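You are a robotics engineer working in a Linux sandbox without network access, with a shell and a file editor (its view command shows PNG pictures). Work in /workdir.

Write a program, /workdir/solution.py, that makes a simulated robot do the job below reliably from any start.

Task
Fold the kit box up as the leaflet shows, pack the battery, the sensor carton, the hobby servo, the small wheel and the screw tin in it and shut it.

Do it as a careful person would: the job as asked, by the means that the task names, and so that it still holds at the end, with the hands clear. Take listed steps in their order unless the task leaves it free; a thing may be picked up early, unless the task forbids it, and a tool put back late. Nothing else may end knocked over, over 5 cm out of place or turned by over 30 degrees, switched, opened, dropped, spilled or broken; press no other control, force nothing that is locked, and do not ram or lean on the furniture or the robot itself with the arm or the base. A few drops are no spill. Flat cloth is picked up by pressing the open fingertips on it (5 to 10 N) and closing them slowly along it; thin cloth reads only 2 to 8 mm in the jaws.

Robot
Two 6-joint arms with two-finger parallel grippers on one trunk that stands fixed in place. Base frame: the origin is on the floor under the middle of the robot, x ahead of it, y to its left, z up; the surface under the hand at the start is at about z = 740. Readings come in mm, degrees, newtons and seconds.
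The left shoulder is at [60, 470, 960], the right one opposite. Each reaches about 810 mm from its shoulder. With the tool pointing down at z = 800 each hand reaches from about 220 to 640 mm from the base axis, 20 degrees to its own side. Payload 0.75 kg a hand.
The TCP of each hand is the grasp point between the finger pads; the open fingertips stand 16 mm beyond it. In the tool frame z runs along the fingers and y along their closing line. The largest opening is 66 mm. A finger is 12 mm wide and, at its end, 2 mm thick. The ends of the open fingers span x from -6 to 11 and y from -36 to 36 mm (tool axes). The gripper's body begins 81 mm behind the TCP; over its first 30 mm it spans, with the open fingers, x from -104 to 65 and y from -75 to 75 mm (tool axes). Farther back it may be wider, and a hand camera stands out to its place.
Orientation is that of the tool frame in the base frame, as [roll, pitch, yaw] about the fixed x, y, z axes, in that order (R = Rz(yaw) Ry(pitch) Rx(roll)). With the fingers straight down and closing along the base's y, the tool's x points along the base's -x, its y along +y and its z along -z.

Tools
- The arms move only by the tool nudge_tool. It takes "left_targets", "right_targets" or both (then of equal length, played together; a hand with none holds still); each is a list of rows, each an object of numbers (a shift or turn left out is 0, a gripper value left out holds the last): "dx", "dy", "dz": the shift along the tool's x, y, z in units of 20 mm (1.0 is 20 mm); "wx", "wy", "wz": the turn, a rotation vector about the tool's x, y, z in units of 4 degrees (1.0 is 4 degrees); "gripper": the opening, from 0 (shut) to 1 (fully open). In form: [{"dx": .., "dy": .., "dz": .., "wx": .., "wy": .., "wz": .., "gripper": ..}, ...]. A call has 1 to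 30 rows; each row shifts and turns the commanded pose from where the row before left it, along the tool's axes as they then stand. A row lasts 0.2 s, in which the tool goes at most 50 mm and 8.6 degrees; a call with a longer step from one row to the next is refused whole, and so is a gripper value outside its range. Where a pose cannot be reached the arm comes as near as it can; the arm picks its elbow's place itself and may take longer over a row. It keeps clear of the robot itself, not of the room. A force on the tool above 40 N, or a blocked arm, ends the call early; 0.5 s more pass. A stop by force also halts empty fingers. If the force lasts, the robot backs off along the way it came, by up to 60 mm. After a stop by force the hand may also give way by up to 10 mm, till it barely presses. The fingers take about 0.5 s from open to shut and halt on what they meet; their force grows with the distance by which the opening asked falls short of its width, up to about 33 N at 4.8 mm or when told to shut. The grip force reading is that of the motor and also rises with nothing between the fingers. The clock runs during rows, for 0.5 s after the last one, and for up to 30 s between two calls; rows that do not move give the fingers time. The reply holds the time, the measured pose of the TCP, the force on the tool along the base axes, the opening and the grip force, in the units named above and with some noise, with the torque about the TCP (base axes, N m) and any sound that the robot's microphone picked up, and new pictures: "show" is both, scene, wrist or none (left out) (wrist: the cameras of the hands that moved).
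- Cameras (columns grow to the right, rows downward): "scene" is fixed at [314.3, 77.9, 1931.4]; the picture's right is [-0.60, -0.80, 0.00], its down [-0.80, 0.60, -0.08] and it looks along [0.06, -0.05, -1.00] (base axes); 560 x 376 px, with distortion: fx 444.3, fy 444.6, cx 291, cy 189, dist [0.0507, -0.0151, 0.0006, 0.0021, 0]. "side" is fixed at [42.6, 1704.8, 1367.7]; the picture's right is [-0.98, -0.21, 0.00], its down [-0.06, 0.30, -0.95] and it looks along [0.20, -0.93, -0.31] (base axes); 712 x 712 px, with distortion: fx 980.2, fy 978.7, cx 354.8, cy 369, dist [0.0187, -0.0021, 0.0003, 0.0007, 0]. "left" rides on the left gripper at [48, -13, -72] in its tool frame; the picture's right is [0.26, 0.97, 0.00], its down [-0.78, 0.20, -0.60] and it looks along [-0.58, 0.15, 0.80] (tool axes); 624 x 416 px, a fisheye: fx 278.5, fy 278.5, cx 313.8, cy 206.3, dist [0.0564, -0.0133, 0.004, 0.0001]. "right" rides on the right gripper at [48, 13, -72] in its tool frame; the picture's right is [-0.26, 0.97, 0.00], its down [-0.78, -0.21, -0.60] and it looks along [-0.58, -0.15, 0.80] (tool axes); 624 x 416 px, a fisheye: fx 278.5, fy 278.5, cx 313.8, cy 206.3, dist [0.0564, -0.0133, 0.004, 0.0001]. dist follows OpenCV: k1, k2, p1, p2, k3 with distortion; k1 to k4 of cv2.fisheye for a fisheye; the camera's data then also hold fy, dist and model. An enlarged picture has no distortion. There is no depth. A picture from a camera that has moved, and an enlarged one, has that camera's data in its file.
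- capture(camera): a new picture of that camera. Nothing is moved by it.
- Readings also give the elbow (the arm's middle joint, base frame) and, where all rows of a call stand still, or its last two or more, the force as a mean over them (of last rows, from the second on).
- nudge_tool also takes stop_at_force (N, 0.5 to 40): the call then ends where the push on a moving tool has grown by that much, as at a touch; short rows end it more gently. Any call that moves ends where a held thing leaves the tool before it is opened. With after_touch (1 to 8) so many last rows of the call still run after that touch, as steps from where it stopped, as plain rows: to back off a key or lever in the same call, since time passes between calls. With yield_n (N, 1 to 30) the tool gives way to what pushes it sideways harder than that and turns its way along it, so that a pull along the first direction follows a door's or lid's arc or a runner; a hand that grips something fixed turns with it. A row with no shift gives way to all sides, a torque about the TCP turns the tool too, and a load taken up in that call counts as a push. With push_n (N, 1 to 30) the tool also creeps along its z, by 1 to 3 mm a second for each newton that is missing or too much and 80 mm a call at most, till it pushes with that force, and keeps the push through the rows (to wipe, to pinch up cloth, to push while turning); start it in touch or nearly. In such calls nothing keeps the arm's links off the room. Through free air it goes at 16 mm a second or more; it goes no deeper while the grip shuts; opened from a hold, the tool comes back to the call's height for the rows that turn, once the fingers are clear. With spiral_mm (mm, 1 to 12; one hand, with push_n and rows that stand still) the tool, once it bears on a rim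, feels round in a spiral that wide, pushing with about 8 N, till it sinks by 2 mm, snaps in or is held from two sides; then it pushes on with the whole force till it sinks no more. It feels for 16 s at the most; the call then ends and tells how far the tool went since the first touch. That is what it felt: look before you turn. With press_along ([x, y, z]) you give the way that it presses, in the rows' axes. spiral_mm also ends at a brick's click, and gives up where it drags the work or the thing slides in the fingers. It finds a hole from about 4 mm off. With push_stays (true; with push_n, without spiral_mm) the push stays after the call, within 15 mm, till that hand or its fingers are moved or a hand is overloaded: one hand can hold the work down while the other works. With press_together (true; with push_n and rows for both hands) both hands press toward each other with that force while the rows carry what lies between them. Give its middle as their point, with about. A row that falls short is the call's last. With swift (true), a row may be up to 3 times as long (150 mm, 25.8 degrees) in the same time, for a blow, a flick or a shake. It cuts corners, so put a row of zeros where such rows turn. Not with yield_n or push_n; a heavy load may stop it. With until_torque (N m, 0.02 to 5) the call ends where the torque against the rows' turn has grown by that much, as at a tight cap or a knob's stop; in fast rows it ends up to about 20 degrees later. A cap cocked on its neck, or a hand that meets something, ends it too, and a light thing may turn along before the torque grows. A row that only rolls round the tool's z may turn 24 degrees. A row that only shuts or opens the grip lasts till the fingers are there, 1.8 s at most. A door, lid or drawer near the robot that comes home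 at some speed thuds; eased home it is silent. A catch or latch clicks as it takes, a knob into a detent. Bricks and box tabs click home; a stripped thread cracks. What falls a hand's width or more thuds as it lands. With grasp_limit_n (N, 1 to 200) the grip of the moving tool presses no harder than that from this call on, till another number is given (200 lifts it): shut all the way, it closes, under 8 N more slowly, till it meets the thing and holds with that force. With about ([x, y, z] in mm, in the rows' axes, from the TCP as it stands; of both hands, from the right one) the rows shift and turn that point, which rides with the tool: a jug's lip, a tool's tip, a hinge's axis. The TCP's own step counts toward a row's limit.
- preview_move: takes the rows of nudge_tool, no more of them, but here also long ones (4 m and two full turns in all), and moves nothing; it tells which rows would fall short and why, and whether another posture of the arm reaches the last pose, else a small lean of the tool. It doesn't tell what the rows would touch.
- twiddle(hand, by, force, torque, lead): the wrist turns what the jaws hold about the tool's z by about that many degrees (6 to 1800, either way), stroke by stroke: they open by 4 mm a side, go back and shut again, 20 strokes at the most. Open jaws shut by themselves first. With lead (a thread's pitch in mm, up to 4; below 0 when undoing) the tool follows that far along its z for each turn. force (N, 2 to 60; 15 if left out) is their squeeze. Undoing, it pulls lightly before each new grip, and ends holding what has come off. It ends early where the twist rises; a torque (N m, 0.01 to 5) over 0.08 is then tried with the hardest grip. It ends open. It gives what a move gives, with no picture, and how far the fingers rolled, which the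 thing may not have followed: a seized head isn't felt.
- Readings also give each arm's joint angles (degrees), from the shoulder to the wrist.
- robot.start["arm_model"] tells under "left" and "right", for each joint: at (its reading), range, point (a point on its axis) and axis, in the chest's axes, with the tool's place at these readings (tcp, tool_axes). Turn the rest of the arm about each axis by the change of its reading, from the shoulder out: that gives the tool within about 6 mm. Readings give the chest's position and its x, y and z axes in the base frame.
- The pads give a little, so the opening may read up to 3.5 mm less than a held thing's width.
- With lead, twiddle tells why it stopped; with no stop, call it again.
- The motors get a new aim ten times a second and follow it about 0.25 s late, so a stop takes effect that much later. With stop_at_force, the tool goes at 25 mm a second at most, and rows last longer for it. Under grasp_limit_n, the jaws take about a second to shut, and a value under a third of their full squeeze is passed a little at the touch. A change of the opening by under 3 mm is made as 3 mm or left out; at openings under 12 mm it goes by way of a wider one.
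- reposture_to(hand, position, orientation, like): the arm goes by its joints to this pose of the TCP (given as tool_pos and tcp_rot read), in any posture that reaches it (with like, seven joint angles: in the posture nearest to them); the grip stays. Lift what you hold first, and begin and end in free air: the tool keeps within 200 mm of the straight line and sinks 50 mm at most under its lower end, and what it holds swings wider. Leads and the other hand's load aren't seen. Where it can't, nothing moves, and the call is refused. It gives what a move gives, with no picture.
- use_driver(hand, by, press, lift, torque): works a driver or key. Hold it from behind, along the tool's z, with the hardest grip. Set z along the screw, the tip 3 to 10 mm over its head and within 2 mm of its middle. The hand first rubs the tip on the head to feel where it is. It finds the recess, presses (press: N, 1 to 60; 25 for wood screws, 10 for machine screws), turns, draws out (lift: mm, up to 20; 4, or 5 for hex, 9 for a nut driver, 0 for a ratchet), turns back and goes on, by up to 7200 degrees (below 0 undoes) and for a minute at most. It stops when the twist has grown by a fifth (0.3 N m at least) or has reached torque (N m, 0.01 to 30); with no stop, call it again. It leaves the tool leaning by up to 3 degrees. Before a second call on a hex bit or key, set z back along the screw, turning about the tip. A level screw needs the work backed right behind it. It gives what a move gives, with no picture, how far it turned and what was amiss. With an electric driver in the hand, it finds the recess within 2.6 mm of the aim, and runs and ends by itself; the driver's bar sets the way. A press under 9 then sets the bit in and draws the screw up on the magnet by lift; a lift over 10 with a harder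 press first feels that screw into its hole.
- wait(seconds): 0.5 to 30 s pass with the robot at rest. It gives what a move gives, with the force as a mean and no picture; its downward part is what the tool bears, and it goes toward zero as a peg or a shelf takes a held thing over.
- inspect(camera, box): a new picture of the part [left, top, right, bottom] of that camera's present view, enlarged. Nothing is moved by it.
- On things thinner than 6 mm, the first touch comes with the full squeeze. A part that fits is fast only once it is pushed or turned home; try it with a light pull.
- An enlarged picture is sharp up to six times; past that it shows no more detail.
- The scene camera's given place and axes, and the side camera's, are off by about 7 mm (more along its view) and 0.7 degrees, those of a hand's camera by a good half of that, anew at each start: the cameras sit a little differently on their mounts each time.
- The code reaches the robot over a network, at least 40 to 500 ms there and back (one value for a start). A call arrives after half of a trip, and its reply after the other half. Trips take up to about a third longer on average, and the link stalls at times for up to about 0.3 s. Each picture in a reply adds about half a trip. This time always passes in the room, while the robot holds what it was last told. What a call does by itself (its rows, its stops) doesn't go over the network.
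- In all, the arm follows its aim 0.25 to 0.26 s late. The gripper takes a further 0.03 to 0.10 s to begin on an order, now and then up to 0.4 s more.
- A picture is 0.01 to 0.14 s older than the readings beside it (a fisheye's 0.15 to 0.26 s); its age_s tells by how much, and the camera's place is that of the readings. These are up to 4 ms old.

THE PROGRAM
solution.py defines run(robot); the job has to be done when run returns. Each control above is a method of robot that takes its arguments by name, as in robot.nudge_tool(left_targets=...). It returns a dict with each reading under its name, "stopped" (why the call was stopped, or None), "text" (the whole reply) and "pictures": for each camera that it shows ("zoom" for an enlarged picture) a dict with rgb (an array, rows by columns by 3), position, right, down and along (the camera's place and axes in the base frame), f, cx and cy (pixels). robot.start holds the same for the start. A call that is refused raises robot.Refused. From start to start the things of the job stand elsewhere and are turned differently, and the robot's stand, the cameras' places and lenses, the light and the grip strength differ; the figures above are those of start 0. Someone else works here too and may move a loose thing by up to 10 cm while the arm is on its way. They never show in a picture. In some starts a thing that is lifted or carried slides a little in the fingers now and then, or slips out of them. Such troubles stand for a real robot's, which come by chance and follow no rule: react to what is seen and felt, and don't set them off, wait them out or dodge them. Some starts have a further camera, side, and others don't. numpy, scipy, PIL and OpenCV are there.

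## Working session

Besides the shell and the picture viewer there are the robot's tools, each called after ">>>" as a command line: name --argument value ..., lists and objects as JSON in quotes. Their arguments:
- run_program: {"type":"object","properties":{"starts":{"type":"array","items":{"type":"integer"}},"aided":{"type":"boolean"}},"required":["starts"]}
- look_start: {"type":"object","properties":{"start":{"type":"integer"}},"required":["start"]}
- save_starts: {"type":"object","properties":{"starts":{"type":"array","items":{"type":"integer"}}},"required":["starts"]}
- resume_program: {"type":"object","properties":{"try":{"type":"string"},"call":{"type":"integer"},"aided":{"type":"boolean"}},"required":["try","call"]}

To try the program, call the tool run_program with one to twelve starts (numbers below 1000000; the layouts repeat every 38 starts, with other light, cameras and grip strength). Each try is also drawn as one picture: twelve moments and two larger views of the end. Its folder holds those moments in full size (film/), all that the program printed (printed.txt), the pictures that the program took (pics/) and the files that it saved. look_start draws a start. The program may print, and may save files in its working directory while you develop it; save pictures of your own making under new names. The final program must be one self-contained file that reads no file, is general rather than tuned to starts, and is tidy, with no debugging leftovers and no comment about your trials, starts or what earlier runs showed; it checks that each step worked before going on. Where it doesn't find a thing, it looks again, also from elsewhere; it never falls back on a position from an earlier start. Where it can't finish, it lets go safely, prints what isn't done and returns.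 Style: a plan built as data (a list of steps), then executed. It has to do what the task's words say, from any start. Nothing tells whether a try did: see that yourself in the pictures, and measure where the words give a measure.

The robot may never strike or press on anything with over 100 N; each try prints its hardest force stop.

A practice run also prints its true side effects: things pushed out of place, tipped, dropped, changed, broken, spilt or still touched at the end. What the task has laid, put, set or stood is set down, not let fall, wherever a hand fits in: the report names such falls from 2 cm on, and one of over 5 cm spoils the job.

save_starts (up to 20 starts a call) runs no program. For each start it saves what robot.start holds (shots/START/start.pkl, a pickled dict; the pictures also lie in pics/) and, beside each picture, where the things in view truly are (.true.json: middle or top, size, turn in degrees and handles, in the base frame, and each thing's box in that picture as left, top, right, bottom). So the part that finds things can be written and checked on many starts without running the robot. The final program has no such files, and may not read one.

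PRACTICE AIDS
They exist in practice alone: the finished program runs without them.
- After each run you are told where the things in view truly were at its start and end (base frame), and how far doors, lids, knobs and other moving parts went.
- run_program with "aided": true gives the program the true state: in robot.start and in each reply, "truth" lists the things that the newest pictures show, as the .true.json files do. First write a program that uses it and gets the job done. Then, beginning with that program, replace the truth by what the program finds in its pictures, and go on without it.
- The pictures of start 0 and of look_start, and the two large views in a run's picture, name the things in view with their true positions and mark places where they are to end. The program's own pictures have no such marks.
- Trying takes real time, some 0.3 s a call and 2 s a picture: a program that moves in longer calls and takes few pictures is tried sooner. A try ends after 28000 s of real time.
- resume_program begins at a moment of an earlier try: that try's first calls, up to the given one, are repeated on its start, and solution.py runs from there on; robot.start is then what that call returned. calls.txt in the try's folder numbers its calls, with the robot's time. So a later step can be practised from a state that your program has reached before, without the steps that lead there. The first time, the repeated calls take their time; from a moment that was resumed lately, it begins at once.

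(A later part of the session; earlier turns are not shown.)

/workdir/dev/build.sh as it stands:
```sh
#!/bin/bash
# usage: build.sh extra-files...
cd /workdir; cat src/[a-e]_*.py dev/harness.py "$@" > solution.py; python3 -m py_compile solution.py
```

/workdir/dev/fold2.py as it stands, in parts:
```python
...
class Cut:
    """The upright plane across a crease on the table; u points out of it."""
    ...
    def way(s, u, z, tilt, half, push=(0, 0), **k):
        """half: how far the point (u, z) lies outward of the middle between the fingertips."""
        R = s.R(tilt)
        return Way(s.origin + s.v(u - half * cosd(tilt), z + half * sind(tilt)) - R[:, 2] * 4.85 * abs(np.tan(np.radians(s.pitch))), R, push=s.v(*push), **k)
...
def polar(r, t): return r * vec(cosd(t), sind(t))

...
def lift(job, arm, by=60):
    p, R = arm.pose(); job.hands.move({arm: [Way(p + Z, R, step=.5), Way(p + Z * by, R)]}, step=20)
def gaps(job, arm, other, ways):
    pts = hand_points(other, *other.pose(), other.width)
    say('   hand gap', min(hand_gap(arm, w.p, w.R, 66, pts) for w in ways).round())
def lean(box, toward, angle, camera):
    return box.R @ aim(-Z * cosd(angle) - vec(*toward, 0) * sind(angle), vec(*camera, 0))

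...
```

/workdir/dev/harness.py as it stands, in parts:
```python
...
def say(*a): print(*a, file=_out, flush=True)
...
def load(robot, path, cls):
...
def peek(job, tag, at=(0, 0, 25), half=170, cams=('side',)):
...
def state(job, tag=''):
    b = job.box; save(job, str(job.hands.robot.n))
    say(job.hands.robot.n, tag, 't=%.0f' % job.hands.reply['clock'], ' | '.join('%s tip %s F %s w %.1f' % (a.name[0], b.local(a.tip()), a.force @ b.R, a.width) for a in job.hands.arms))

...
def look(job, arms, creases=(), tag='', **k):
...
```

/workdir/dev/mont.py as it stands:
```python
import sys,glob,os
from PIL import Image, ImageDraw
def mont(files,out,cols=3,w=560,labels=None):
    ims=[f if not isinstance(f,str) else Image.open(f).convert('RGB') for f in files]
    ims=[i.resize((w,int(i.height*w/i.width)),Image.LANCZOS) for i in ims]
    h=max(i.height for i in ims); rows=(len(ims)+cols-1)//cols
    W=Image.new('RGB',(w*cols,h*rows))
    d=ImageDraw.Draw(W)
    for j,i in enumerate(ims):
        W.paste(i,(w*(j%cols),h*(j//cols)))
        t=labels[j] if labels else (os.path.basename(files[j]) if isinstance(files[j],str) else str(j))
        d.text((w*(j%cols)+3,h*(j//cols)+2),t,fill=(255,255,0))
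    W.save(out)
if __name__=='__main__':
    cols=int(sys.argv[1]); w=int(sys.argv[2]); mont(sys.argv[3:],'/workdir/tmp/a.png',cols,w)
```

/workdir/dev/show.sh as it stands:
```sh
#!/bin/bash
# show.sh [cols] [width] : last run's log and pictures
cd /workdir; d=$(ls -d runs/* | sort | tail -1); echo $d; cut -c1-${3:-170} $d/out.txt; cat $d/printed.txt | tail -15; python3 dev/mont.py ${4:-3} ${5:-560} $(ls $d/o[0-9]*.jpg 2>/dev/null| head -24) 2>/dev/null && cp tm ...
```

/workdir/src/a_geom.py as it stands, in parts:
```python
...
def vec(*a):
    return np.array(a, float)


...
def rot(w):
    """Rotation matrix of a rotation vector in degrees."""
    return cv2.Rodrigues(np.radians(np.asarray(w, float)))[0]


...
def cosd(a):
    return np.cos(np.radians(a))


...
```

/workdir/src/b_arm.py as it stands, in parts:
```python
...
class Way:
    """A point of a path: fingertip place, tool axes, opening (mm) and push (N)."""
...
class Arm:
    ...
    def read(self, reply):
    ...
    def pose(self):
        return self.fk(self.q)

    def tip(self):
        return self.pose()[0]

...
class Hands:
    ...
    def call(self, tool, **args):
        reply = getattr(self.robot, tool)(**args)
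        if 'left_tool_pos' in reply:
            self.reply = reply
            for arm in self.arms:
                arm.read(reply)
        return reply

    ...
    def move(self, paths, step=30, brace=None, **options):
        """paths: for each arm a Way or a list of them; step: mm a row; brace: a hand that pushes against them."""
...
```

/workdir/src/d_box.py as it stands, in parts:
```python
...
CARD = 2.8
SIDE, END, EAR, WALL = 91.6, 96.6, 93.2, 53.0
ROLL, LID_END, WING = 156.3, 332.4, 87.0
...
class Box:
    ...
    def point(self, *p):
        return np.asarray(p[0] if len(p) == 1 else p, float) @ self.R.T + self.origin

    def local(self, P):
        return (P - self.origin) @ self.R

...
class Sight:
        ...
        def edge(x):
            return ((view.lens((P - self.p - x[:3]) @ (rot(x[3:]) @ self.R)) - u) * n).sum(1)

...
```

```bash
cd /workdir && dev/show.sh 4 400 200 4 400
```

```text
runs/045_start0
121 look pre [405.5 143.5 181.5] moved [-4.   1.9  0.5]  all 145/173 0.1s | Lback_ear=88 Lside=89 Rback_ear=88 Rside=89 box [405.0, 149.0, 742.0] -178.0
  land [52.1  0.  -3.4] [-7.6  2.  -3. ] [-1.3 -1.5 23.7]
  shut [44.3  1.1 -3.8] [-7.7  2.8 -3.3] [-3.9 -4.9 27. ] 52.1 11.3
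  turn [35.  28.2 -4.4] [-3.4  3.6 -3.9] [-4.  -4.7 22.4] 45.6 8.1
126 look p1 [400.2 139.5 182.5] moved [-5.3 -4.   1. ] Rwing=23(22/38) all 76/132 0.1s | Lback_ear=88 Lside=89 Rback_ear=88 Rlid_wing=16 Rside=89 box [405.0, 149.0, 742.0] -178.0
   hand gap 29.0
   bent 106.3 [-9.7 34.5  0.2] [-6.3 -0.6  5. ]
   bent 110.8 [-12.4  34.   -0.1] [-5.8 -0.6  3.9]
129 most side Lback_ear=88 Lside=89 Rback_ear=88 Rlid_wing=106 Rside=89 box [404.0, 150.0, 742.0] -177.0
129 most t=292 l tip [ -2.7 174.1   5.8] F [-4.6 -0.5 23.8] w 0.0 | r tip [ 41.8 278.7  37.6] F [5.8 0.4 3.9] w 65.9
131 look rel [406.7 144.1 182.5] moved [ 6.5  4.6 -0.1] Rwing=60(16/19) all 139/210 0.1s | Lback_ear=88 Lside=89 Rback_ear=88 Rlid_wing=60 Rside=89 box [404.0, 150.0, 742.0] -177.0
131 w1 t=296 l tip [  3.9 178.6   5.5] F [-0.7 -0.2 24.6] w 0.0 | r tip [  5.7 336.1 121.2] F [1.9 2.  0.2] w 65.6
132 look pre [408.  145.6 182.1] moved [ 1.2  1.5 -0.4]  all 62/80 0.1s | Lback_ear=88 Lside=89 Rback_ear=88 Rlid_wing=60 Rside=89 box [404.0, 150.0, 742.0] -177.0
  land [50.4 -0.4  0.4] [-8.2  1.8  0. ] [ 2.8  2.2 21.8]
  shut [42.7  1.8  0.7] [-7.8  3.3  0.3] [ 8.3  6.2 14. ] 50.5 12.5
  turn [31.2 28.1  3.8] [-6.5  4.8  3.5] [8.7 6.4 8.2] 44.3 4.7
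137 look p1 [408.6 143.3 181. ] moved [ 0.7 -2.3 -1.1] Lwing=13(37/37) all 57/90 0.1s | Lback_ear=88 Llid_wing=14 Lside=89 Rback_ear=88 Rlid_wing=60 Rside=89 box [407.0, 149.0, 742.0] -179.0
  land [49.5  0.4  2.2] [-9.6  2.8  1.7] [ 2.6  1.  25.3]
  shut [41.5  1.9  2.6] [-8.2  3.3  2.4] [ 7.3  5.2 14.5] 49.7 11.3
  turn [31.2 27.7  4.4] [-5.4  4.9  3.8] [8.2 5.9 9.6] 43.2 4.8
142 look p1 [406.8 138.4 180.4] moved [-1.8 -4.9 -0.6] Lwing=13(29/38) all 40/81 0.1s | Lback_ear=88 Llid_wing=22 Lside=89 Rback_ear=88 Rlid_wing=60 Rside=89 box [409.0, 148.0, 742.0] -180.0
  land [49.2  0.4  2.5] [-10.2   2.8   2.2] [ 1.2 -0.8 28.5]
  shut [39.8  1.7  3.1] [-7.4  3.3  2.5] [ 5.7  3.9 15. ] 47.2 8.4
  turn [29.5 26.8  4.5] [-5.7  5.2  3.5] [8.3 6.4 8.5] 41.3 1.2
147 look p1 [408.3 138.3 179.4] moved [ 1.5 -0.1 -1. ] Lwing=20(26/32) all 39/75 0.1s | Lback_ear=88 Llid_wing=28 Lside=89 Rback_ear=88 Rlid_wing=60 Rside=89 box [410.0, 148.0, 742.0] 180.0
   hand gap 19.0
   bent 167.1 [-28.5   9.    3.3] [6.6 2.1 5.6]
   bent 170.4 [-29.5   7.5   3.7] [4.8 2.8 5.1]
151 most side Lback_ear=88 Llid_wing=171 Lside=89 Rback_ear=88 Rlid_wing=60 Rside=89 box [416.0, 145.0, 742.0] 177.0
151 most t=342 l tip [  2.4 177.3   5.5] F [ 0.7  0.9 20.6] w 0.0 | r tip [-24.8 282.4  11.2] F [-4.7 -2.8  5.1] w 65.9
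153 look rel [415.7 138.5 176.6] moved [ 7.4  0.2 -2.8] Lwing=100(31/32) all 135/212 0.2s | Lback_ear=88 Llid_wing=100 Lside=89 Rback_ear=88 Rlid_wing=60 Rside=89 box [416.0, 145.0, 741.0] 177.0
153 w2 t=346 l tip [  0.9 177.8   5.5] F [-0.7 -1.5 26. ] w 0.0 | r tip [ -8.1 331.7 119.3] F [-2.  -1.9 -2. ] w 65.9
157 look pre [415.  140.3 176.7] moved [-0.7  1.7  0.1]  all 57/60 0.1s | Lback_ear=88 Llid_wing=100 Lside=89 Rback_ear=88 Rlid_wing=60 Rside=89 box [415.0, 145.0, 741.0] 177.0
  land [50.6  1.3  1.3] [-7.1  3.5  1.5] [-0.7 -1.3 27.7]
  shut [43.5  1.2  1.3] [-6.7  2.8  1.3] [-2.1 -1.2 25.4] 50.2 11.5
  turn [35.2 27.9  1.8] [-2.1  4.   1.7] [-2.7 -3.  19.6] 44.3 6.8
162 look p1 [418.6 140.4 176.3] moved [ 3.5  0.1 -0.4] flap=15(33/33) all 44/45 0.1s | Lback_ear=88 Llid_wing=100 Lside=89 lid_flap=14 Rback_ear=88 Rlid_wing=60 Rside=89 box [416.0, 145.0, 742.0] 177.
  land [51.3  0.5  1.2] [-6.8  2.8  1.2] [-0.9 -1.4 27.8]
  shut [41.8  1.1  1.3] [-6.5  2.7  1.1] [-3.  -2.  25.8] 48.3 12.9
  turn [33.2 26.4  1.6] [-2.3  3.7  1.5] [-4.2 -4.1 21.6] 42.1 7.8
167 look p1 [417.7 139.2 176.3] moved [-0.8 -1.2  0. ] flap=24(24/24) all 34/36 0.1s | Lback_ear=88 Llid_wing=100 Lside=89 lid_flap=23 Rback_ear=88 Rlid_wing=60 Rside=89 box [416.0, 145.0, 742.0] 177.
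   hand gap 14.0
   bent 153.8 [-22.9  13.5   2.3] [-2.1 -1.   6.6]
   bent 156.3 [-23.5  12.6   2.3] [-1.6 -0.9  5. ]
170 most side Lback_ear=88 Llid_wing=100 Lside=89 lid_flap=156 Rback_ear=88 Rlid_wing=60 Rside=89 box [416.0, 145.0, 742.0] 177.0
170 most t=388 l tip [  2.8 163.7   5.5] F [-1.5  1.1 24.6] w 0.0 | r tip [  2.6 276.   14.7] F [1.5 1.  5. ] w 65.9
172 look rel [418.  137.2 176.6] moved [ 0.3 -2.   0.3] flap=90(0/0) all 28/44 0.1s | Lback_ear=88 Llid_wing=100 Lside=89 lid_flap=91 Rback_ear=88 Rlid_wing=60 Rside=89 box [416.0, 145.0, 741.0] 177.0
172 flap t=392 l tip [  4.  161.7   5.4] F [-0.8  2.3 24.5] w 0.0 | r tip [  0.9 329.5 121.5] F [-0.3 -0.6 -1.5] w 65.9
```

```bash
cd /workdir
cat > dev/fold4.py <<'EOF'
LID = LID_END - END - WALL
def tip_reach(R, sign, toward):
    """How far a fingertip stands out from the middle of its inner edge."""
    return (np.array([(x, sign * y, 0) for x in (4.9, -4.9) for y in (0, 2.5)]) @ R.T @ toward).max()
def lid_point(back, lid, r, d=0.):
    return vec(END, CARD / 2) + polar(WALL, back) + polar(r, back + lid) + polar(d, back + lid + 90)
def hold_top(job, arm, x=0., force=24):
    box = job.box; R = lean(box, (0, -1), 35, (0, 1))
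    p = box.point(x, -90, 55) + R[:, 0] * 4.9
    job.hands.move({arm: [Way(p + Z * 50, R, 0), Way(p + Z * 7, R), Way(p, R, push=(0, 0, -force), step=1.5)]}, step=25)
def lid_lift(job, K, F, most=56, d=22):
    box = job.box; cut = Cut(box, (0, 0), (0, 1), (1, 0), 0)
    def at(t, **k):
        tilt = -min(t * .6, 30)
        return cut.way(*(lid_point(t / 2, t / 2, LID) + polar(d, 90 - tilt)), tilt, 0, **k)
    job.hands.move({K: [Way(at(0).p + Z * 60, at(0).R, 40), at(0, step=10), at(0, grip=0, dwell=4)]}, grasp_limit_n=10); say('  grip', K.width)
    job.hands.move({K: [at(t) for t in np.linspace(0, most, 6)[1:]]}, step=14); job.hands.call('wait', seconds=3); peek(job, 'lift', (0, 120, 80), 220); state(job, 'lift')
    top = at(most)
    job.hands.move({K: [at(t) for t in np.linspace(most, most * .6, 3)[1:]] + [at(most * .6, grip=60, dwell=2), Way(at(most * .6).p + box.R @ vec(0, 10, 70), at(0).R)]}, step=14)
def straddle(box, s, turn=35, out=6):
    R = Cut(box, (s * WING, 0), (s, 0), (0, 1), 20).R(out)
    return R @ rot(Z * s * turn)
def lid_ways(box, s, rest, w=60.):
    R = straddle(box, s); outer = np.sign(R[:, 1] @ box.R[:, 0] * s)
    def at(back, lid, r, wing, push=0., drag=0., side=0., off=0., **k):
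        world = back + lid
        ahead = box.R @ vec(0, *polar(1, max(world, 90) + 90))
        q = lid_point(back, lid, r, -CARD / 2) if world > 90 else lid_point(back, lid, LID, -CARD / 2) - (0, LID - r)
        p = box.point(0, *q) - ahead * (tip_reach(R, -outer, ahead) + off) + R[:, 1] * outer * w
        inward = -s * box.R[:, 0]
        p = p + inward * (s * box.local(p)[0] - WING - CARD / 2 - 27 * cosd(wing) - tip_reach(R, outer, inward))
        return Way(p - R[:, 1] * outer * w / 2, R, w, ahead * push + inward * side + box.R @ vec(0, *polar(drag, world)), **k)
    first = at(*rest, 140, 30, off=14)
    up = [Way(first.p + Z * 70, R, w), first, at(*rest, 140, 30, step=6)]
    up += [at(*(vec(*rest) + t * (vec(72, 18) - rest)), 140, 30, 1.2) for t in np.linspace(0, 1, 7)[1:]]
    up += [at(84, 24, 141, 30, 1.2), at(90, 30, 143, 30, 1.2, 1)]
    tuck = [at(90, 30, 143, 60, 1.2, 1, 1, step=6), at(90, 30, 143, 104, 1.2, 2, 7, step=4, dwell=2)]
    down = [at(90, lid, 143, 104, 1.5, 2, 7, step=8) for lid in (38, 46, 54, 62)]
    away = [at(90, 62, 143, 40, off=3, step=6), Way(at(90, 62, 143, 40, off=10).p + Z * 60, R)]
    return up, tuck, down, away
EOF
cat > dev/e30.py <<'EOF'
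def run(robot):
    job = load(robot, '045_start0/ck_172.pkl', Job)
    H, box = job.hands, job.box; F, K = H.arms; P = box.point
    p, R = F.pose(); d = vec(0, -75, 0)
    H.move({K: Way(P(0, 420, 150), K.goal[1])})
    H.move({F: [Way(p, R, push=(0, 0, -18), step=.3), Way(p + d * .05, R, push=(0, -6, -18), step=3), Way(p + d, R, push=(0, -6, -18), step=12), Way(p + d, R, push=(0, 0, -15), dwell=1)]}); box.at += d; state(job, 'drag')
    lift(job, F, 90)
    H.move({F: Way(P(0, -60, 150), lean(box, (0, -1), 20, (0, -1)) @ rot(Z * 90), 66, dwell=1)}, show='wrist'); look(job, [F, K], [], 'a')
    hold_top(job, F); state(job, 'held')
    lid_lift(job, K, F); peek(job, 'rel', (0, 120, 80), 220); state(job, 'rel')
EOF
dev/build.sh dev/job0.py dev/fold[234].py dev/e30.py
```

```text
(no output)
```

>>> resume_program --try "045_start0" --call 172 --aided true

```text
start 0: the program crashed; ended at 393 s after 1 calls; force stops 0; side effects: kit box lid is still touched; picture: runs/046_start0/film.png
truly, at the start (base frame, mm): kit box middle [410.0, 48.0, 741.0], turned 179.0 degrees; battery middle [540.0, 304.0, 749.0], turned 128.0 degrees; kit box inside top [410.0, 46.0, 743.0], turned 179.0 degrees; sensor carton middle [483.0, 406.0, 750.0], turned -41.0 degrees; hobby servo middle [301.0, 436.0, 750.0], turned 20.0 degrees; small wheel middle [341.0, -412.0, 750.0], turned 125.0 degrees; screw tin middle [435.0, -381.0, 750.0], turned 57.0 degrees; kit box right back ear middle [289.0, -72.0, 741.0], turned to 0.0 degrees (shut 90.0, open 0.0); kit box back wall middle [407.0, -76.0, 741.0], turned to -0.0 degrees (shut 90.0, open 0.0); kit box right lid wing middle [296.0, -194.0, 741.0], turned to 0.0 degrees (shut 90.0, open 0.0); kit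 box lid middle [404.0, -194.0, 741.0], turned to 0.0 degrees (shut 90.0, open 0.0); kit box right side middle [292.0, 51.0, 741.0], turned to 0.0 degrees (shut 90.0, open 0.0); kit box wall top middle [414.0, 201.0, 741.0], turned to -0.0 degrees (shut 90.0, open 0.0); kit box front wall middle [413.0, 171.0, 741.0], turned to -0.0 degrees (shut 90.0, open 0.0); kit box inner wall middle [415.0, 230.0, 741.0], turned to -0.0 degrees (shut 90.0, open 0.0); kit box right front ear middle [295.0, 173.0, 741.0], turned to -0.0 degrees (shut 90.0, open 0.0)
truly, at the end (base frame, mm): kit box middle [416.0, 145.0, 741.0], turned 177.0 degrees; battery middle [540.0, 304.0, 749.0], turned 128.0 degrees; kit box inside top [416.0, 144.0, 743.0], turned 177.0 degrees; sensor carton middle [483.0, 406.0, 750.0], turned -41.0 degrees; hobby servo middle [301.0, 436.0, 750.0], turned 20.0 degrees; small wheel middle [341.0, -412.0, 750.0], turned 125.0 degrees; screw tin middle [435.0, -381.0, 750.0], turned 57.0 degrees; kit box back wall middle [409.0, 22.0, 741.0], turned to -0.1 degrees (shut 90.0, open 0.0); kit box right back ear middle [348.0, 54.0, 769.0], turned to 88.3 degrees (shut 90.0, open 0.0); kit box lid middle [403.0, -96.0, 741.0], turned to 0.1 degrees (shut 90.0, open 0.0); kit box left back ear middle [473.0, 48.0, 769.0], turned to 88.0 degrees (shut 90.0, open 0.0); kit box left lid wing middle [486.0, -103.0, 762.0], turned to 99.8 degrees (shut 90.0, open 0.0); kit box right lid wing middle [306.0, -94.0, 760.0], turned to 60.0 degrees (shut 90.0, open 0.0); kit box lid flap middle [399.0, -186.0, 764.0], turned to 91.4 degrees (shut 90.0, open 0.0); kit box right side middle [324.0, 150.0, 768.0], turned to 88.9 degrees (shut 90.0, open 0.0); kit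 box left side middle [507.0, 141.0, 768.0], turned to 89.0 degrees (shut 90.0, open 0.0)
truly, parts that move: kit box right back ear turns from 90 (shut) to 0 (open) degrees: 0 at the start, 0 to 88.4 on the way, 88.3 at the end; kit box back wall turns from 90 (shut) to 0 (open) degrees: -0 at the start, -0.2 to -0 on the way, -0.1 at the end; kit box right lid wing turns from 90 (shut) to 0 (open) degrees: 0 at the start, 0 to 105.6 on the way, 60 at the end; kit box lid turns from 90 (shut) to 0 (open) degrees: 0 at the start, 0 to 0.2 on the way, 0.1 at the end; kit box right side turns from 90 (shut) to 0 (open) degrees: 0 at the start, 0 to 88.9 on the way, 88.9 at the end; kit box wall top turns from 90 (shut) to 0 (open) degrees: -0 at the start, -0 to -0 on the way, -0 at the end; kit box front wall turns from 90 (shut) to 0 (open) degrees: -0 at the start, -0 to -0 on the way, -0 at the end; kit box inner wall turns from 90 (shut) to 0 (open) degrees: -0 at the start, -0 to -0 on the way, -0 at the end
Traceback (most recent call last):
  File "solution.py", line 1047, in run
    H.move({F: [Way(p, R, push=(0, 0, -18), step=.3), Way(p + d * .05, R, push=(0, -6, -18), step=3), Way(p + d, R, push=(0, -6, -18), step=12), Way(p + d, R, push=(0, 0, -15), dwell=1)]}); box.at += d; state(job, 'drag')
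    ~~~~~~^^^^^^^^^^^^^^^^^^^^^^^^^^^^^^^^^^^^^^^^^^^^^^^^^^^^^^^^^^^^^^^^^^^^^^^^^^^^^^^^^^^^^^^^^^^^^^^^^^^^^^^^^^^^^^^^^^^^^^^^^^^^^^^^^^^^^^^^^^^^^^^^^^^^^^^^^^^^^^^^^^^^^^^^^^^^^^^^^^
  File "solution.py", line 241, in move
    tracks = {arm: arm.stations(ways, step) for arm, ways in paths.items()}
                   ~~~~~~~~~~~~^^^^^^^^^^^^
  File "solution.py", line 177, in stations
    raise Failed('the %s arm cannot reach %s' % (self.name, np.round(way.p)))
<run_path>.Failed: the left arm cannot reach [405. -99. 745.]
```

```bash
cd /workdir && dev/show.sh 3 500 200 4 400
```

```text
runs/046_start0
Traceback (most recent call last):
  File "solution.py", line 1047, in run
    H.move({F: [Way(p, R, push=(0, 0, -18), step=.3), Way(p + d * .05, R, push=(0, -6, -18), step=3), Way(p + d, R, push=(0, -6, -18), step=12), Way(p + d, R, push=(0, 0, -15), dwell=1)]}); box.at += d; state(job, 'drag')
    ~~~~~~^^^^^^^^^^^^^^^^^^^^^^^^^^^^^^^^^^^^^^^^^^^^^^^^^^^^^^^^^^^^^^^^^^^^^^^^^^^^^^^^^^^^^^^^^^^^^^^^^^^^^^^^^^^^^^^^^^^^^^^^^^^^^^^^^^^^^^^^^^^^^^^^^^^^^^^^^^^^^^^^^^^^^^^^^^^^^^^^^^
  File "solution.py", line 241, in move
    tracks = {arm: arm.stations(ways, step) for arm, ways in paths.items()}
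                   ~~~~~~~~~~~~^^^^^^^^^^^^
  File "solution.py", line 177, in stations
    raise Failed('the %s arm cannot reach %s' % (self.name, np.round(way.p)))
<run_path>.Failed: the left arm cannot reach [405. -99. 745.]ls: cannot access 'runs/046_start0/p[0-9]*.jpg': No such file or directory
Traceback (most recent call last):
  File "/workdir/dev/mont.py", line 15, in <module>
    cols=int(sys.argv[1]); w=int(sys.argv[2]); mont(sys.argv[3:],'/workdir/tmp/a.png',cols,w)
                                               ~~~~^^^^^^^^^^^^^^^^^^^^^^^^^^^^^^^^^^^^^^^^^^
  File "/workdir/dev/mont.py", line 6, in mont
    h=max(i.height for i in ims); rows=(len(ims)+cols-1)//cols
ValueError: max() iterable argument is empty
```

```bash
cd /workdir && cat > dev/e30.py <<'EOF'
def run(robot):
    job = load(robot, '045_start0/ck_172.pkl', Job)
    H, box = job.hands, job.box; F, K = H.arms; P = box.point
    H.move({K: Way(P(0, 420, 150), K.goal[1])})
    lift(job, F, 90)
    H.move({F: Way(P(0, -40, 140), lean(box, (0, -1), 25, (0, 1)), 66, dwell=1)}, show='wrist'); look(job, [F], [], 'a')
    hold_top(job, F); state(job, 'held')
    p, R = F.pose(); d = vec(0, -75, 0)
    H.move({F: [Way(p + d * .05, R, push=(0, -8, -24), step=3), Way(p + d, R, push=(0, -8, -24), step=12), Way(p + d, R, push=(0, 0, -24), dwell=1)]}); box.at += d; state(job, 'drag')
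    H.move({K: Way(P(0, 330, 130), K.goal[1], dwell=1)}, show='wrist'); look(job, [K], [], 'b'); state(job, 'look')
    lid_lift(job, K, F); peek(job, 'rel', (0, 120, 80), 220); state(job, 'rel')
EOF
dev/build.sh dev/job0.py dev/fold[234].py dev/e30.py; sed -i 's/Traceback.*//' dev/show.sh; sed -i 's#cat $d/printed.txt | tail -15#tail -4 $d/printed.txt | cut -c1-200#; s#$(ls $d/p\[0-9\]\*.jpg | head -24)#$(ls $d/p[0-9]*.jpg 2>/dev/null | head -24) 2>/dev/null#' dev/show.sh; cat dev/show.sh
```

```text
#!/bin/bash
# show.sh [cols] [width] : last run's log and pictures
cd /workdir; d=$(ls -d runs/* | sort | tail -1); echo $d; cut -c1-${3:-170} $d/out.txt; tail -4 $d/printed.txt | cut -c1-200; python3 dev/mont.py ${4:-3} ${5:-560} $(ls $d/o[0-9]*.jpg 2>/dev/null| head -24) 2>/dev/null && cp tmp/a.png tmp/b.png; python3 dev/mont.py ${1:-4} ${2:-400} $(ls $d/p[0-9]*.jpg 2>/dev/null | head -24) 2>/dev/null
```

>>> resume_program --try "045_start0" --call 172 --aided true

```text
start 0: the program ran to its end; ended at 423 s after 12 calls; force stops 0; side effects: kit box roll is still touched; picture: runs/047_start0/film.png
truly, at the start (base frame, mm): kit box middle [410.0, 48.0, 741.0], turned 179.0 degrees; battery middle [540.0, 304.0, 749.0], turned 128.0 degrees; kit box inside top [410.0, 46.0, 743.0], turned 179.0 degrees; sensor carton middle [483.0, 406.0, 750.0], turned -41.0 degrees; hobby servo middle [301.0, 436.0, 750.0], turned 20.0 degrees; small wheel middle [341.0, -412.0, 750.0], turned 125.0 degrees; screw tin middle [435.0, -381.0, 750.0], turned 57.0 degrees; kit box right back ear middle [289.0, -72.0, 741.0], turned to 0.0 degrees (shut 90.0, open 0.0); kit box back wall middle [407.0, -76.0, 741.0], turned to -0.0 degrees (shut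 90.0, open 0.0); kit box right lid wing middle [296.0, -194.0, 741.0], turned to 0.0 degrees (shut 90.0, open 0.0); kit box lid middle [404.0, -194.0, 741.0], turned to 0.0 degrees (shut 90.0, open 0.0); kit box right side middle [292.0, 51.0, 741.0], turned to 0.0 degrees (shut 90.0, open 0.0); kit box wall top middle [414.0, 201.0, 741.0], turned to -0.0 degrees (shut 90.0, open 0.0); kit box front wall middle [413.0, 171.0, 741.0], turned to -0.0 degrees (shut 90.0, open 0.0); kit box inner wall middle [415.0, 230.0, 741.0], turned to -0.0 degrees (shut 90.0, open 0.0); kit box right front ear middle [295.0, 173.0, 741.0], turned to -0.0 degrees (shut 90.0, open 0.0)
truly, at the end (base frame, mm): kit box middle [416.0, 74.0, 741.0], turned 177.0 degrees; battery middle [540.0, 304.0, 749.0], turned 128.0 degrees; kit box inside top [416.0, 72.0, 743.0], turned 177.0 degrees; sensor carton middle [483.0, 406.0, 750.0], turned -41.0 degrees; hobby servo middle [301.0, 436.0, 750.0], turned 20.0 degrees; small wheel middle [341.0, -412.0, 750.0], turned 125.0 degrees; screw tin middle [435.0, -381.0, 750.0], turned 57.0 degrees; kit box wall top middle [421.0, 166.0, 795.0], turned to 84.0 degrees (shut 90.0, open 0.0); kit box front wall middle [421.0, 170.0, 768.0], turned to 90.5 degrees (shut 90.0, open 0.0); kit box inner wall middle [420.0, 163.0, 769.0], turned to 95.2 degrees (shut 90.0, open 0.0); kit box left front ear middle [483.0, 163.0, 768.0], turned to 90.4 degrees (shut 90.0, open 0.0); kit box right side middle [324.0, 78.0, 768.0], turned to 89.0 degrees (shut 90.0, open 0.0); kit box left side middle [508.0, 69.0, 768.0], turned to 89.0 degrees (shut 90.0, open 0.0); kit box lid flap middle [400.0, -260.0, 785.0], turned to 79.3 degrees (shut 90.0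, open 0.0); kit box right back ear middle [349.0, -17.0, 769.0], turned to 88.3 degrees (shut 90.0, open 0.0); kit box left back ear middle [474.0, -24.0, 769.0], turned to 87.9 degrees (shut 90.0, open 0.0)
truly, parts that move: kit box right back ear turns from 90 (shut) to 0 (open) degrees: 0 at the start, 0 to 88.3 on the way, 88.3 at the end; kit box back wall turns from 90 (shut) to 0 (open) degrees: -0 at the start, -0.1 to -0 on the way, -0.1 at the end; kit box right lid wing turns from 90 (shut) to 0 (open) degrees: 0 at the start, 0 to 60 on the way, 60 at the end; kit box lid turns from 90 (shut) to 0 (open) degrees: 0 at the start, 0 to 14.7 on the way, 14.7 at the end; kit box right side turns from 90 (shut) to 0 (open) degrees: 0 at the start, 0 to 89 on the way, 89 at the end; kit box wall top turns from 90 (shut) to 0 (open) degrees: -0 at the start, -0 to 84 on the way, 84 at the end; kit box front wall turns from 90 (shut) to 0 (open) degrees: -0 at the start, -0 to 90.5 on the way, 90.5 at the end; kit box inner wall turns from 90 (shut) to 0 (open) degrees: -0 at the start, -0 to 95.3 on the way, 95.2 at the end
```

```bash
cd /workdir && dev/show.sh 3 500 200 4 400
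```

```text
runs/047_start0
175 look a [413.9 142.2 176.7] moved [-4.1  4.9  0. ]  all 69/145 0.1s | front_wall=90 inner_wall=95 Lback_ear=88 Lside=89 lid_flap=91 Rback_ear=88 Rside=89 wall_top=84 box [416.0, 145.0, 742.0] 177.0
176 held t=400 l tip [  3.1 -86.2  59.3] F [ 1.4 -1.1 26.3] w 0.0 | r tip [ -3.3 426.6 149.8] F [-1.5 -0.7 -0.4] w 65.9
177 drag t=403 l tip [  4.5 -89.7  59.7] F [ 4.5 -4.1 25.4] w 0.0 | r tip [  1.3 351.9 150. ] F [-2.2 -1.3  0. ] w 65.9
178 look b [415.5  69.6 176.1] moved [ 1.6  2.4 -0.6]  all 46/79 0.1s | front_wall=90 inner_wall=95 Llid_wing=100 Lside=89 lid_flap=91 Rlid_wing=60 Rside=89 wall_top=84 box [415.0, 75.0, 741.0] 177.0
178 look t=404 l tip [  6.8 -87.   59.7] F [ 4.9 -4.  24.3] w 0.0 | r tip [ -1.3 332.6 131.6] F [2.  1.2 0.7] w 65.9
  grip 2.4
182 lift side front_wall=90 inner_wall=95 Llid_wing=100 Lside=89 lid=15 lid_flap=69 Rlid_wing=60 Rside=89 wall_top=84 box [416.0, 74.0, 741.0] 177.0
182 lift t=418 l tip [  6.3 -86.2  59.4] F [ 3.1 -3.3 23.7] w 0.0 | r tip [ -1.7 237.7 198. ] F [3.7 5.4 0.5] w 2.4
184 rel side front_wall=90 inner_wall=95 Lback_ear=88 Llid_wing=100 Lside=89 lid_flap=79 Rback_ear=88 Rside=89 wall_top=84 box [416.0, 74.0, 741.0] 177.0
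184 rel t=423 l tip [  6.3 -86.   59.4] F [ 3.  -3.9 24.2] w 0.0 | r tip [  0.2 302.6 207. ] F [-3.2 -2.8  0.7] w 59.7
```

View /workdir/tmp/a.png

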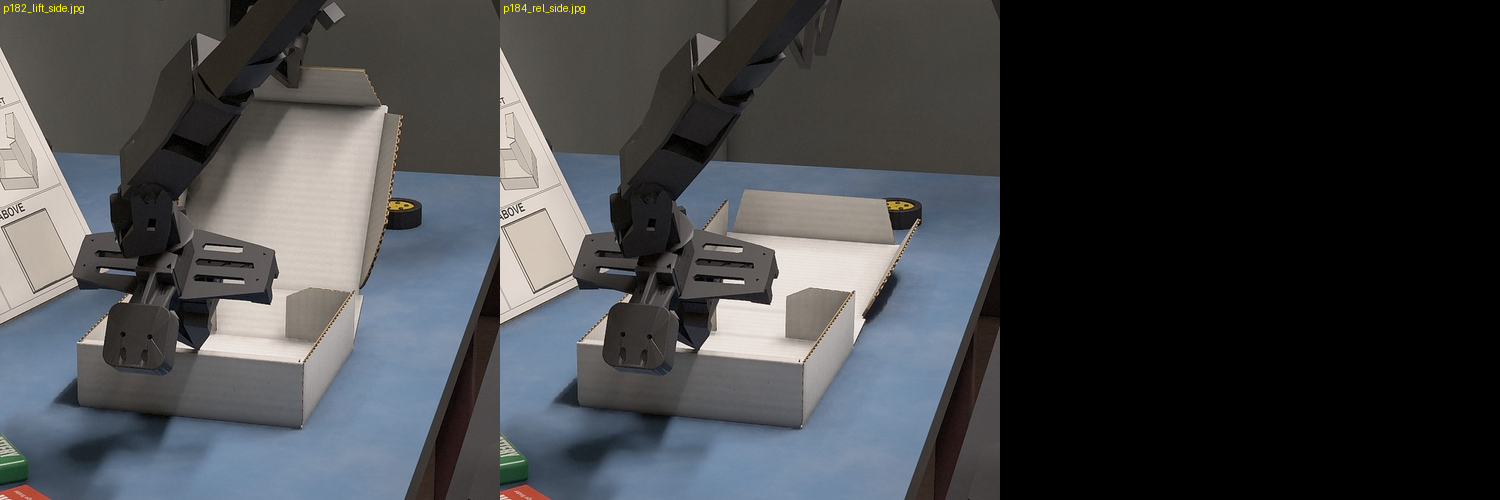

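```bash
cd /workdir
python3 - <<'EOF'
s=open('/workdir/dev/fold4.py').read()
s=s[:s.index('def lid_ways')]+'''def edge_reach(R, sign, height, toward):
    """How far a finger's leading edge stands out from the middle of its tip's inner edge, at a height above that."""
    foot = np.array([(x, sign * y, 0) for x in (4.9, -4.9) for y in (0, 2.5)]) @ R.T
    slope = np.array([(x, sign * y, -1) for x in (.21, -.35) for y in (.09, .42)]) @ R.T
    return ((foot + slope * ((height - foot[:, 2]) / slope[:, 2])[:, None]) @ toward).max()
def lid_ways(box, s, rest, w=60.):
    R = straddle(box, s); outer = np.sign(R[:, 1] @ box.R[:, 0] * s)
    def at(back, lid, r, wing, push=(0, 0), side=0., off=0., **k):
        world = back + lid
        ahead = box.R @ vec(0, *polar(1, max(world, 90) + 90))
        if world > 95:
            p = box.point(0, *lid_point(back, lid, r, -CARD / 2)) - ahead * (tip_reach(R, -outer, ahead) + off)
        else:
            p = box.point(0, *lid_point(back, lid, LID + 1, -CARD / 2)) - Z * (LID - r) - ahead * (edge_reach(R, -outer, LID - r, ahead) + off)
        p = p + R[:, 1] * outer * w
        inward = -s * box.R[:, 0]
        p = p + inward * (s * box.local(p)[0] - WING - CARD / 2 - 27 * cosd(wing) - tip_reach(R, outer, inward))
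        return Way(p - R[:, 1] * outer * w / 2, R, w, inward * side + box.R @ vec(0, *push), **k)
    r0 = LID - min(25, lid_point(*rest, LID)[1] - 9)
    first = at(*rest, r0, 20, off=16)
    up = [Way(first.p + Z * 90, R, w), first, at(*rest, r0, 20, (-3, 0), step=3, dwell=2)]
    for world in np.linspace(sum(rest), 90, 13)[1:]:
        up.append(at(world * .72, world * .28, np.interp(world, (60, 90), (r0, 140)), 20, (np.interp(world, (30, 60), (-3, -1.5)), np.interp(world, (10, 30), (.7, 0))), step=8 if world < 20 else 16))
    over = [at(78, 27, 140, 20, (-1.3, 0), step=16), at(90, 30, 143, 20, (-2, 0), step=12)]
    tuck = [at(90, 30, 143, 60, (-2, 0), 1, step=6), at(90, 30, 143, 104, (-2.5, 0), 7, step=4, dwell=2)]
    down = [at(90, lid, 143, 104, (-3, -.5), 7, step=8) for lid in (38, 46, 54, 62)]
    away = [at(90, 62, 143, 40, off=3, step=6), Way(at(90, 62, 143, 40, off=10).p + Z * 60, R)]
    return up, over, tuck, down[:2], down[2:], away
'''
open('/workdir/dev/fold4.py','w').write(s)
EOF
cat > dev/e31.py <<'EOF'
def run(robot):
    job = load(robot, '047_start0/ck_184.pkl', Job)
    H, box = job.hands, job.box; F, K = H.arms; P = box.point
    parts = lid_ways(box, 1, (4, 2))
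    for i, ways in enumerate([parts[0][:7], parts[0][7:], *parts[1:]]):
        gaps(job, K, F, ways)
        ok = H.move({K: ways}, brace=F, step=20); say(i, ways[-1].p - K.tip()); state(job); peek(job, 'l%d' % i, (0, 80, 100), 200, ('side', 'scene'))
        if not ok: return
    H.call('wait', seconds=10); peek(job, 'w', (0, 80, 100), 200, ('side', 'scene')); state(job)
EOF
dev/build.sh dev/job0.py dev/fold[234].py dev/e31.py
```

```text
(no output)
```

>>> resume_program --try "047_start0" --call 184 --aided true

```text
start 0: the program ran to its end; ended at 460 s after 25 calls; force stops 0; side effects: kit box roll is still touched; kit box lid is still touched; picture: runs/048_start0/film.png
truly, at the start (base frame, mm): kit box middle [410.0, 48.0, 741.0], turned 179.0 degrees; battery middle [540.0, 304.0, 749.0], turned 128.0 degrees; kit box inside top [410.0, 46.0, 743.0], turned 179.0 degrees; sensor carton middle [483.0, 406.0, 750.0], turned -41.0 degrees; hobby servo middle [301.0, 436.0, 750.0], turned 20.0 degrees; small wheel middle [341.0, -412.0, 750.0], turned 125.0 degrees; screw tin middle [435.0, -381.0, 750.0], turned 57.0 degrees; kit box right back ear middle [289.0, -72.0, 741.0], turned to 0.0 degrees (shut 90.0, open 0.0); kit box back wall middle [407.0, -76.0, 741.0], turned to -0.0 degrees (shut 90.0, open 0.0); kit box right lid wing middle [296.0, -194.0, 741.0], turned to 0.0 degrees (shut 90.0, open 0.0); kit box lid middle [404.0, -194.0, 741.0], turned to 0.0 degrees (shut 90.0, open 0.0); kit box right side middle [292.0, 51.0, 741.0], turned to 0.0 degrees (shut 90.0, open 0.0); kit box wall top middle [414.0, 201.0, 741.0], turned to -0.0 degrees (shut 90.0, open 0.0); kit box front wall middle [413.0,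 171.0, 741.0], turned to -0.0 degrees (shut 90.0, open 0.0); kit box inner wall middle [415.0, 230.0, 741.0], turned to -0.0 degrees (shut 90.0, open 0.0); kit box right front ear middle [295.0, 173.0, 741.0], turned to -0.0 degrees (shut 90.0, open 0.0)
truly, at the end (base frame, mm): kit box middle [425.0, 72.0, 746.0], turned -178.0 degrees; battery middle [540.0, 304.0, 749.0], turned 128.0 degrees; kit box inside top [425.0, 71.0, 748.0], turned -178.0 degrees; sensor carton middle [483.0, 406.0, 750.0], turned -41.0 degrees; hobby servo middle [301.0, 436.0, 750.0], turned 20.0 degrees; small wheel middle [341.0, -412.0, 750.0], turned 125.0 degrees; screw tin middle [435.0, -381.0, 750.0], turned 57.0 degrees; kit box wall top middle [423.0, 168.0, 795.0], turned to 80.6 degrees (shut 90.0, open 0.0); kit box inner wall middle [423.0, 163.0, 770.0], turned to 98.5 degrees (shut 90.0, open 0.0); kit box front wall middle [423.0, 170.0, 768.0], turned to 89.5 degrees (shut 90.0, open 0.0); kit box lid flap middle [424.0, 128.0, 941.0], turned to 25.9 degrees (shut 90.0, open 0.0); kit box right lid wing middle [325.0, 54.0, 861.0], turned to 47.9 degrees (shut 90.0, open 0.0); kit box right side middle [333.0, 71.0, 773.0], turned to 88.7 degrees (shut 90.0, open 0.0); kit box lid middle [426.0, 43.0, 869.0], turned to 42.0 degrees (shut 90.0, open 0.0); kit box left side middle [517.0, 76.0, 773.0], turned to 88.8 degrees (shut 90.0, open 0.0); kit box left lid wing middle [509.0, 63.0, 857.0], turned to 99.6 degrees (shut 90.0, open 0.0)
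truly, parts that move: kit box right back ear turns from 90 (shut) to 0 (open) degrees: 0 at the start, 0 to 88.6 on the way, 88.6 at the end; kit box back wall turns from 90 (shut) to 0 (open) degrees: -0 at the start, -0.1 to -0 on the way, -0.1 at the end; kit box right lid wing turns from 90 (shut) to 0 (open) degrees: 0 at the start, 0 to 83.6 on the way, 47.9 at the end; kit box lid turns from 90 (shut) to 0 (open) degrees: 0 at the start, 0 to 49.7 on the way, 42 at the end; kit box right side turns from 90 (shut) to 0 (open) degrees: 0 at the start, 0 to 89 on the way, 88.7 at the end; kit box wall top turns from 90 (shut) to 0 (open) degrees: -0 at the start, -0 to 84.1 on the way, 80.6 at the end; kit box front wall turns from 90 (shut) to 0 (open) degrees: -0 at the start, -0 to 90.5 on the way, 89.5 at the end; kit box inner wall turns from 90 (shut) to 0 (open) degrees: -0 at the start, -0 to 98.5 on the way, 98.5 at the end
```

```bash
cd /workdir && dev/show.sh 4 420 200 4 400 | sed 's/front_wall=9[01] //; s/inner_wall=95 //; s/[LR]side=89 //g; s/wall_top=84//'
```

```text
runs/048_start0
   hand gap 319.0
0 [-0.5 -0.3 -0.3]
186  t=431 l tip [  6.1 -86.1  59.7] F [ 0.9 -3.3 25.5] w 0.0 | r tip [ 90.9 283.7 113.4] F [-1.   1.1 -1.6] w 59.7
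187 l0 side Llid_wing=100 lid=5 lid_flap=79 Rlid_wing=60  box [416.0, 74.0, 741.0] 177.0
188 l0 scene Llid_wing=100 lid=5 lid_flap=79 Rlid_wing=60  box [416.0, 74.0, 741.0] 177.0
   hand gap 201.0
1 [-0.8  0.3 -2. ]
189  t=435 l tip [  6.1 -86.   59.7] F [ 1.3 -1.8 24.1] w 0.0 | r tip [ 90.5 103.7 195.7] F [1.7 2.9 0. ] w 59.7
190 l1 side lid=12 lid_flap=79 Rback_ear=89 Rlid_wing=60  box [416.0, 74.0, 741.0] 177.0
191 l1 scene lid=12 lid_flap=79 Rback_ear=89 Rlid_wing=60  box [416.0, 74.0, 741.0] 177.0
   hand gap 115.0
2 [-0.5  2.1 -1.3]
192  t=437 l tip [  6.  -86.1  59.7] F [ 1.2 -2.9 25.1] w 0.0 | r tip [ 90.8  14.3 184.7] F [0.8 5.6 0.8] w 59.7
193 l2 side Llid_wing=100 lid=29 lid_flap=79 Rlid_wing=60  box [416.0, 73.0, 742.0] 177.0
194 l2 scene Llid_wing=100 lid=29 lid_flap=79 Rlid_wing=60  box [416.0, 73.0, 742.0] 177.0
   hand gap 109.0
3 [ 0.3 -0.3 -3.9]
195  t=440 l tip [  5.8 -84.6  60.1] F [-4.9 -0.8 23.2] w 0.0 | r tip [ 59.8  11.9 187.3] F [7.  3.4 1.1] w 60.2
196 l3 side Llid_wing=100 lid=30 lid_flap=79 Rlid_wing=83  box [419.0, 72.0, 741.0] 179.0
197 l3 scene Llid_wing=100 lid=30 lid_flap=79 Rlid_wing=84  box [419.0, 72.0, 741.0] 179.0
   hand gap 69.0
4 [-7.3  4.7 -7.8]
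198  t=442 l tip [  5.7 -83.6  59.6] F [-5.  -2.1 22.1] w 0.0 | r tip [ 51.8 -16.3 166.8] F [10.6 10.6  4.2] w 61.3
199 l4 side Llid_wing=100 lid=43 lid_flap=68 Rlid_wing=59  box [422.0, 70.0, 743.0] -180.0 tilt 1
200 l4 scene Llid_wing=100 lid=43 lid_flap=68 Rlid_wing=59  box [422.0, 70.0, 743.0] -180.0 tilt 1
   hand gap 44.0
5 [ -8.8  -1.6 -35.9]
201  t=445 l tip [  3.3 -90.8  59.2] F [-0.6 -8.9 28.3] w 0.0 | r tip [ 50.8 -47.2 162.2] F [ 8.9 13.2 19.1] w 62.9
202 l5 side inner_wall=98 Llid_wing=100 lid=49 lid_flap=32 Rfront_ear=90 Rlid_wing=44 Rside=88 wall_top=81 box [426.0, 71.0, 753.0] -178.0 tilt 7
203 l5 scene inner_wall=98 Llid_wing=100 lid=50 lid_flap=27 Rlid_wing=42 Rside=88 wall_top=81 box [426.0, 71.0, 752.0] -178.0 tilt 7
   hand gap 61.0
6 [-1.2  1.7 -1.6]
204  t=449 l tip [  4.6 -87.8  59.6] F [ 0.5  0.5 22.9] w 0.0 | r tip [ 85.3 -38.8 196.7] F [ 2.7  5.  -1.4] w 59.7
205 l6 side inner_wall=98 Llid_wing=100 lid=42 lid_flap=26 Rlid_wing=48 wall_top=81 box [425.0, 72.0, 747.0] -178.0 tilt 3
206 l6 scene inner_wall=98 Llid_wing=100 lid=42 lid_flap=26 Rlid_wing=48 wall_top=81 box [425.0, 72.0, 747.0] -178.0 tilt 3
208 w side inner_wall=98 Llid_wing=100 lid=42 lid_flap=26 Rlid_wing=48 wall_top=81 box [425.0, 72.0, 746.0] -178.0 tilt 3
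209 w scene inner_wall=98 Llid_wing=100 lid=42 lid_flap=26 Rlid_wing=48 wall_top=81 box [425.0, 72.0, 746.0] -178.0 tilt 3
209  t=460 l tip [  4.3 -88.4  59.8] F [ 0.7 -0.2 22.8] w 0.0 | r tip [ 85.2 -38.9 196.2] F [ 1.6  4.5 -0.6] w 59.7
```

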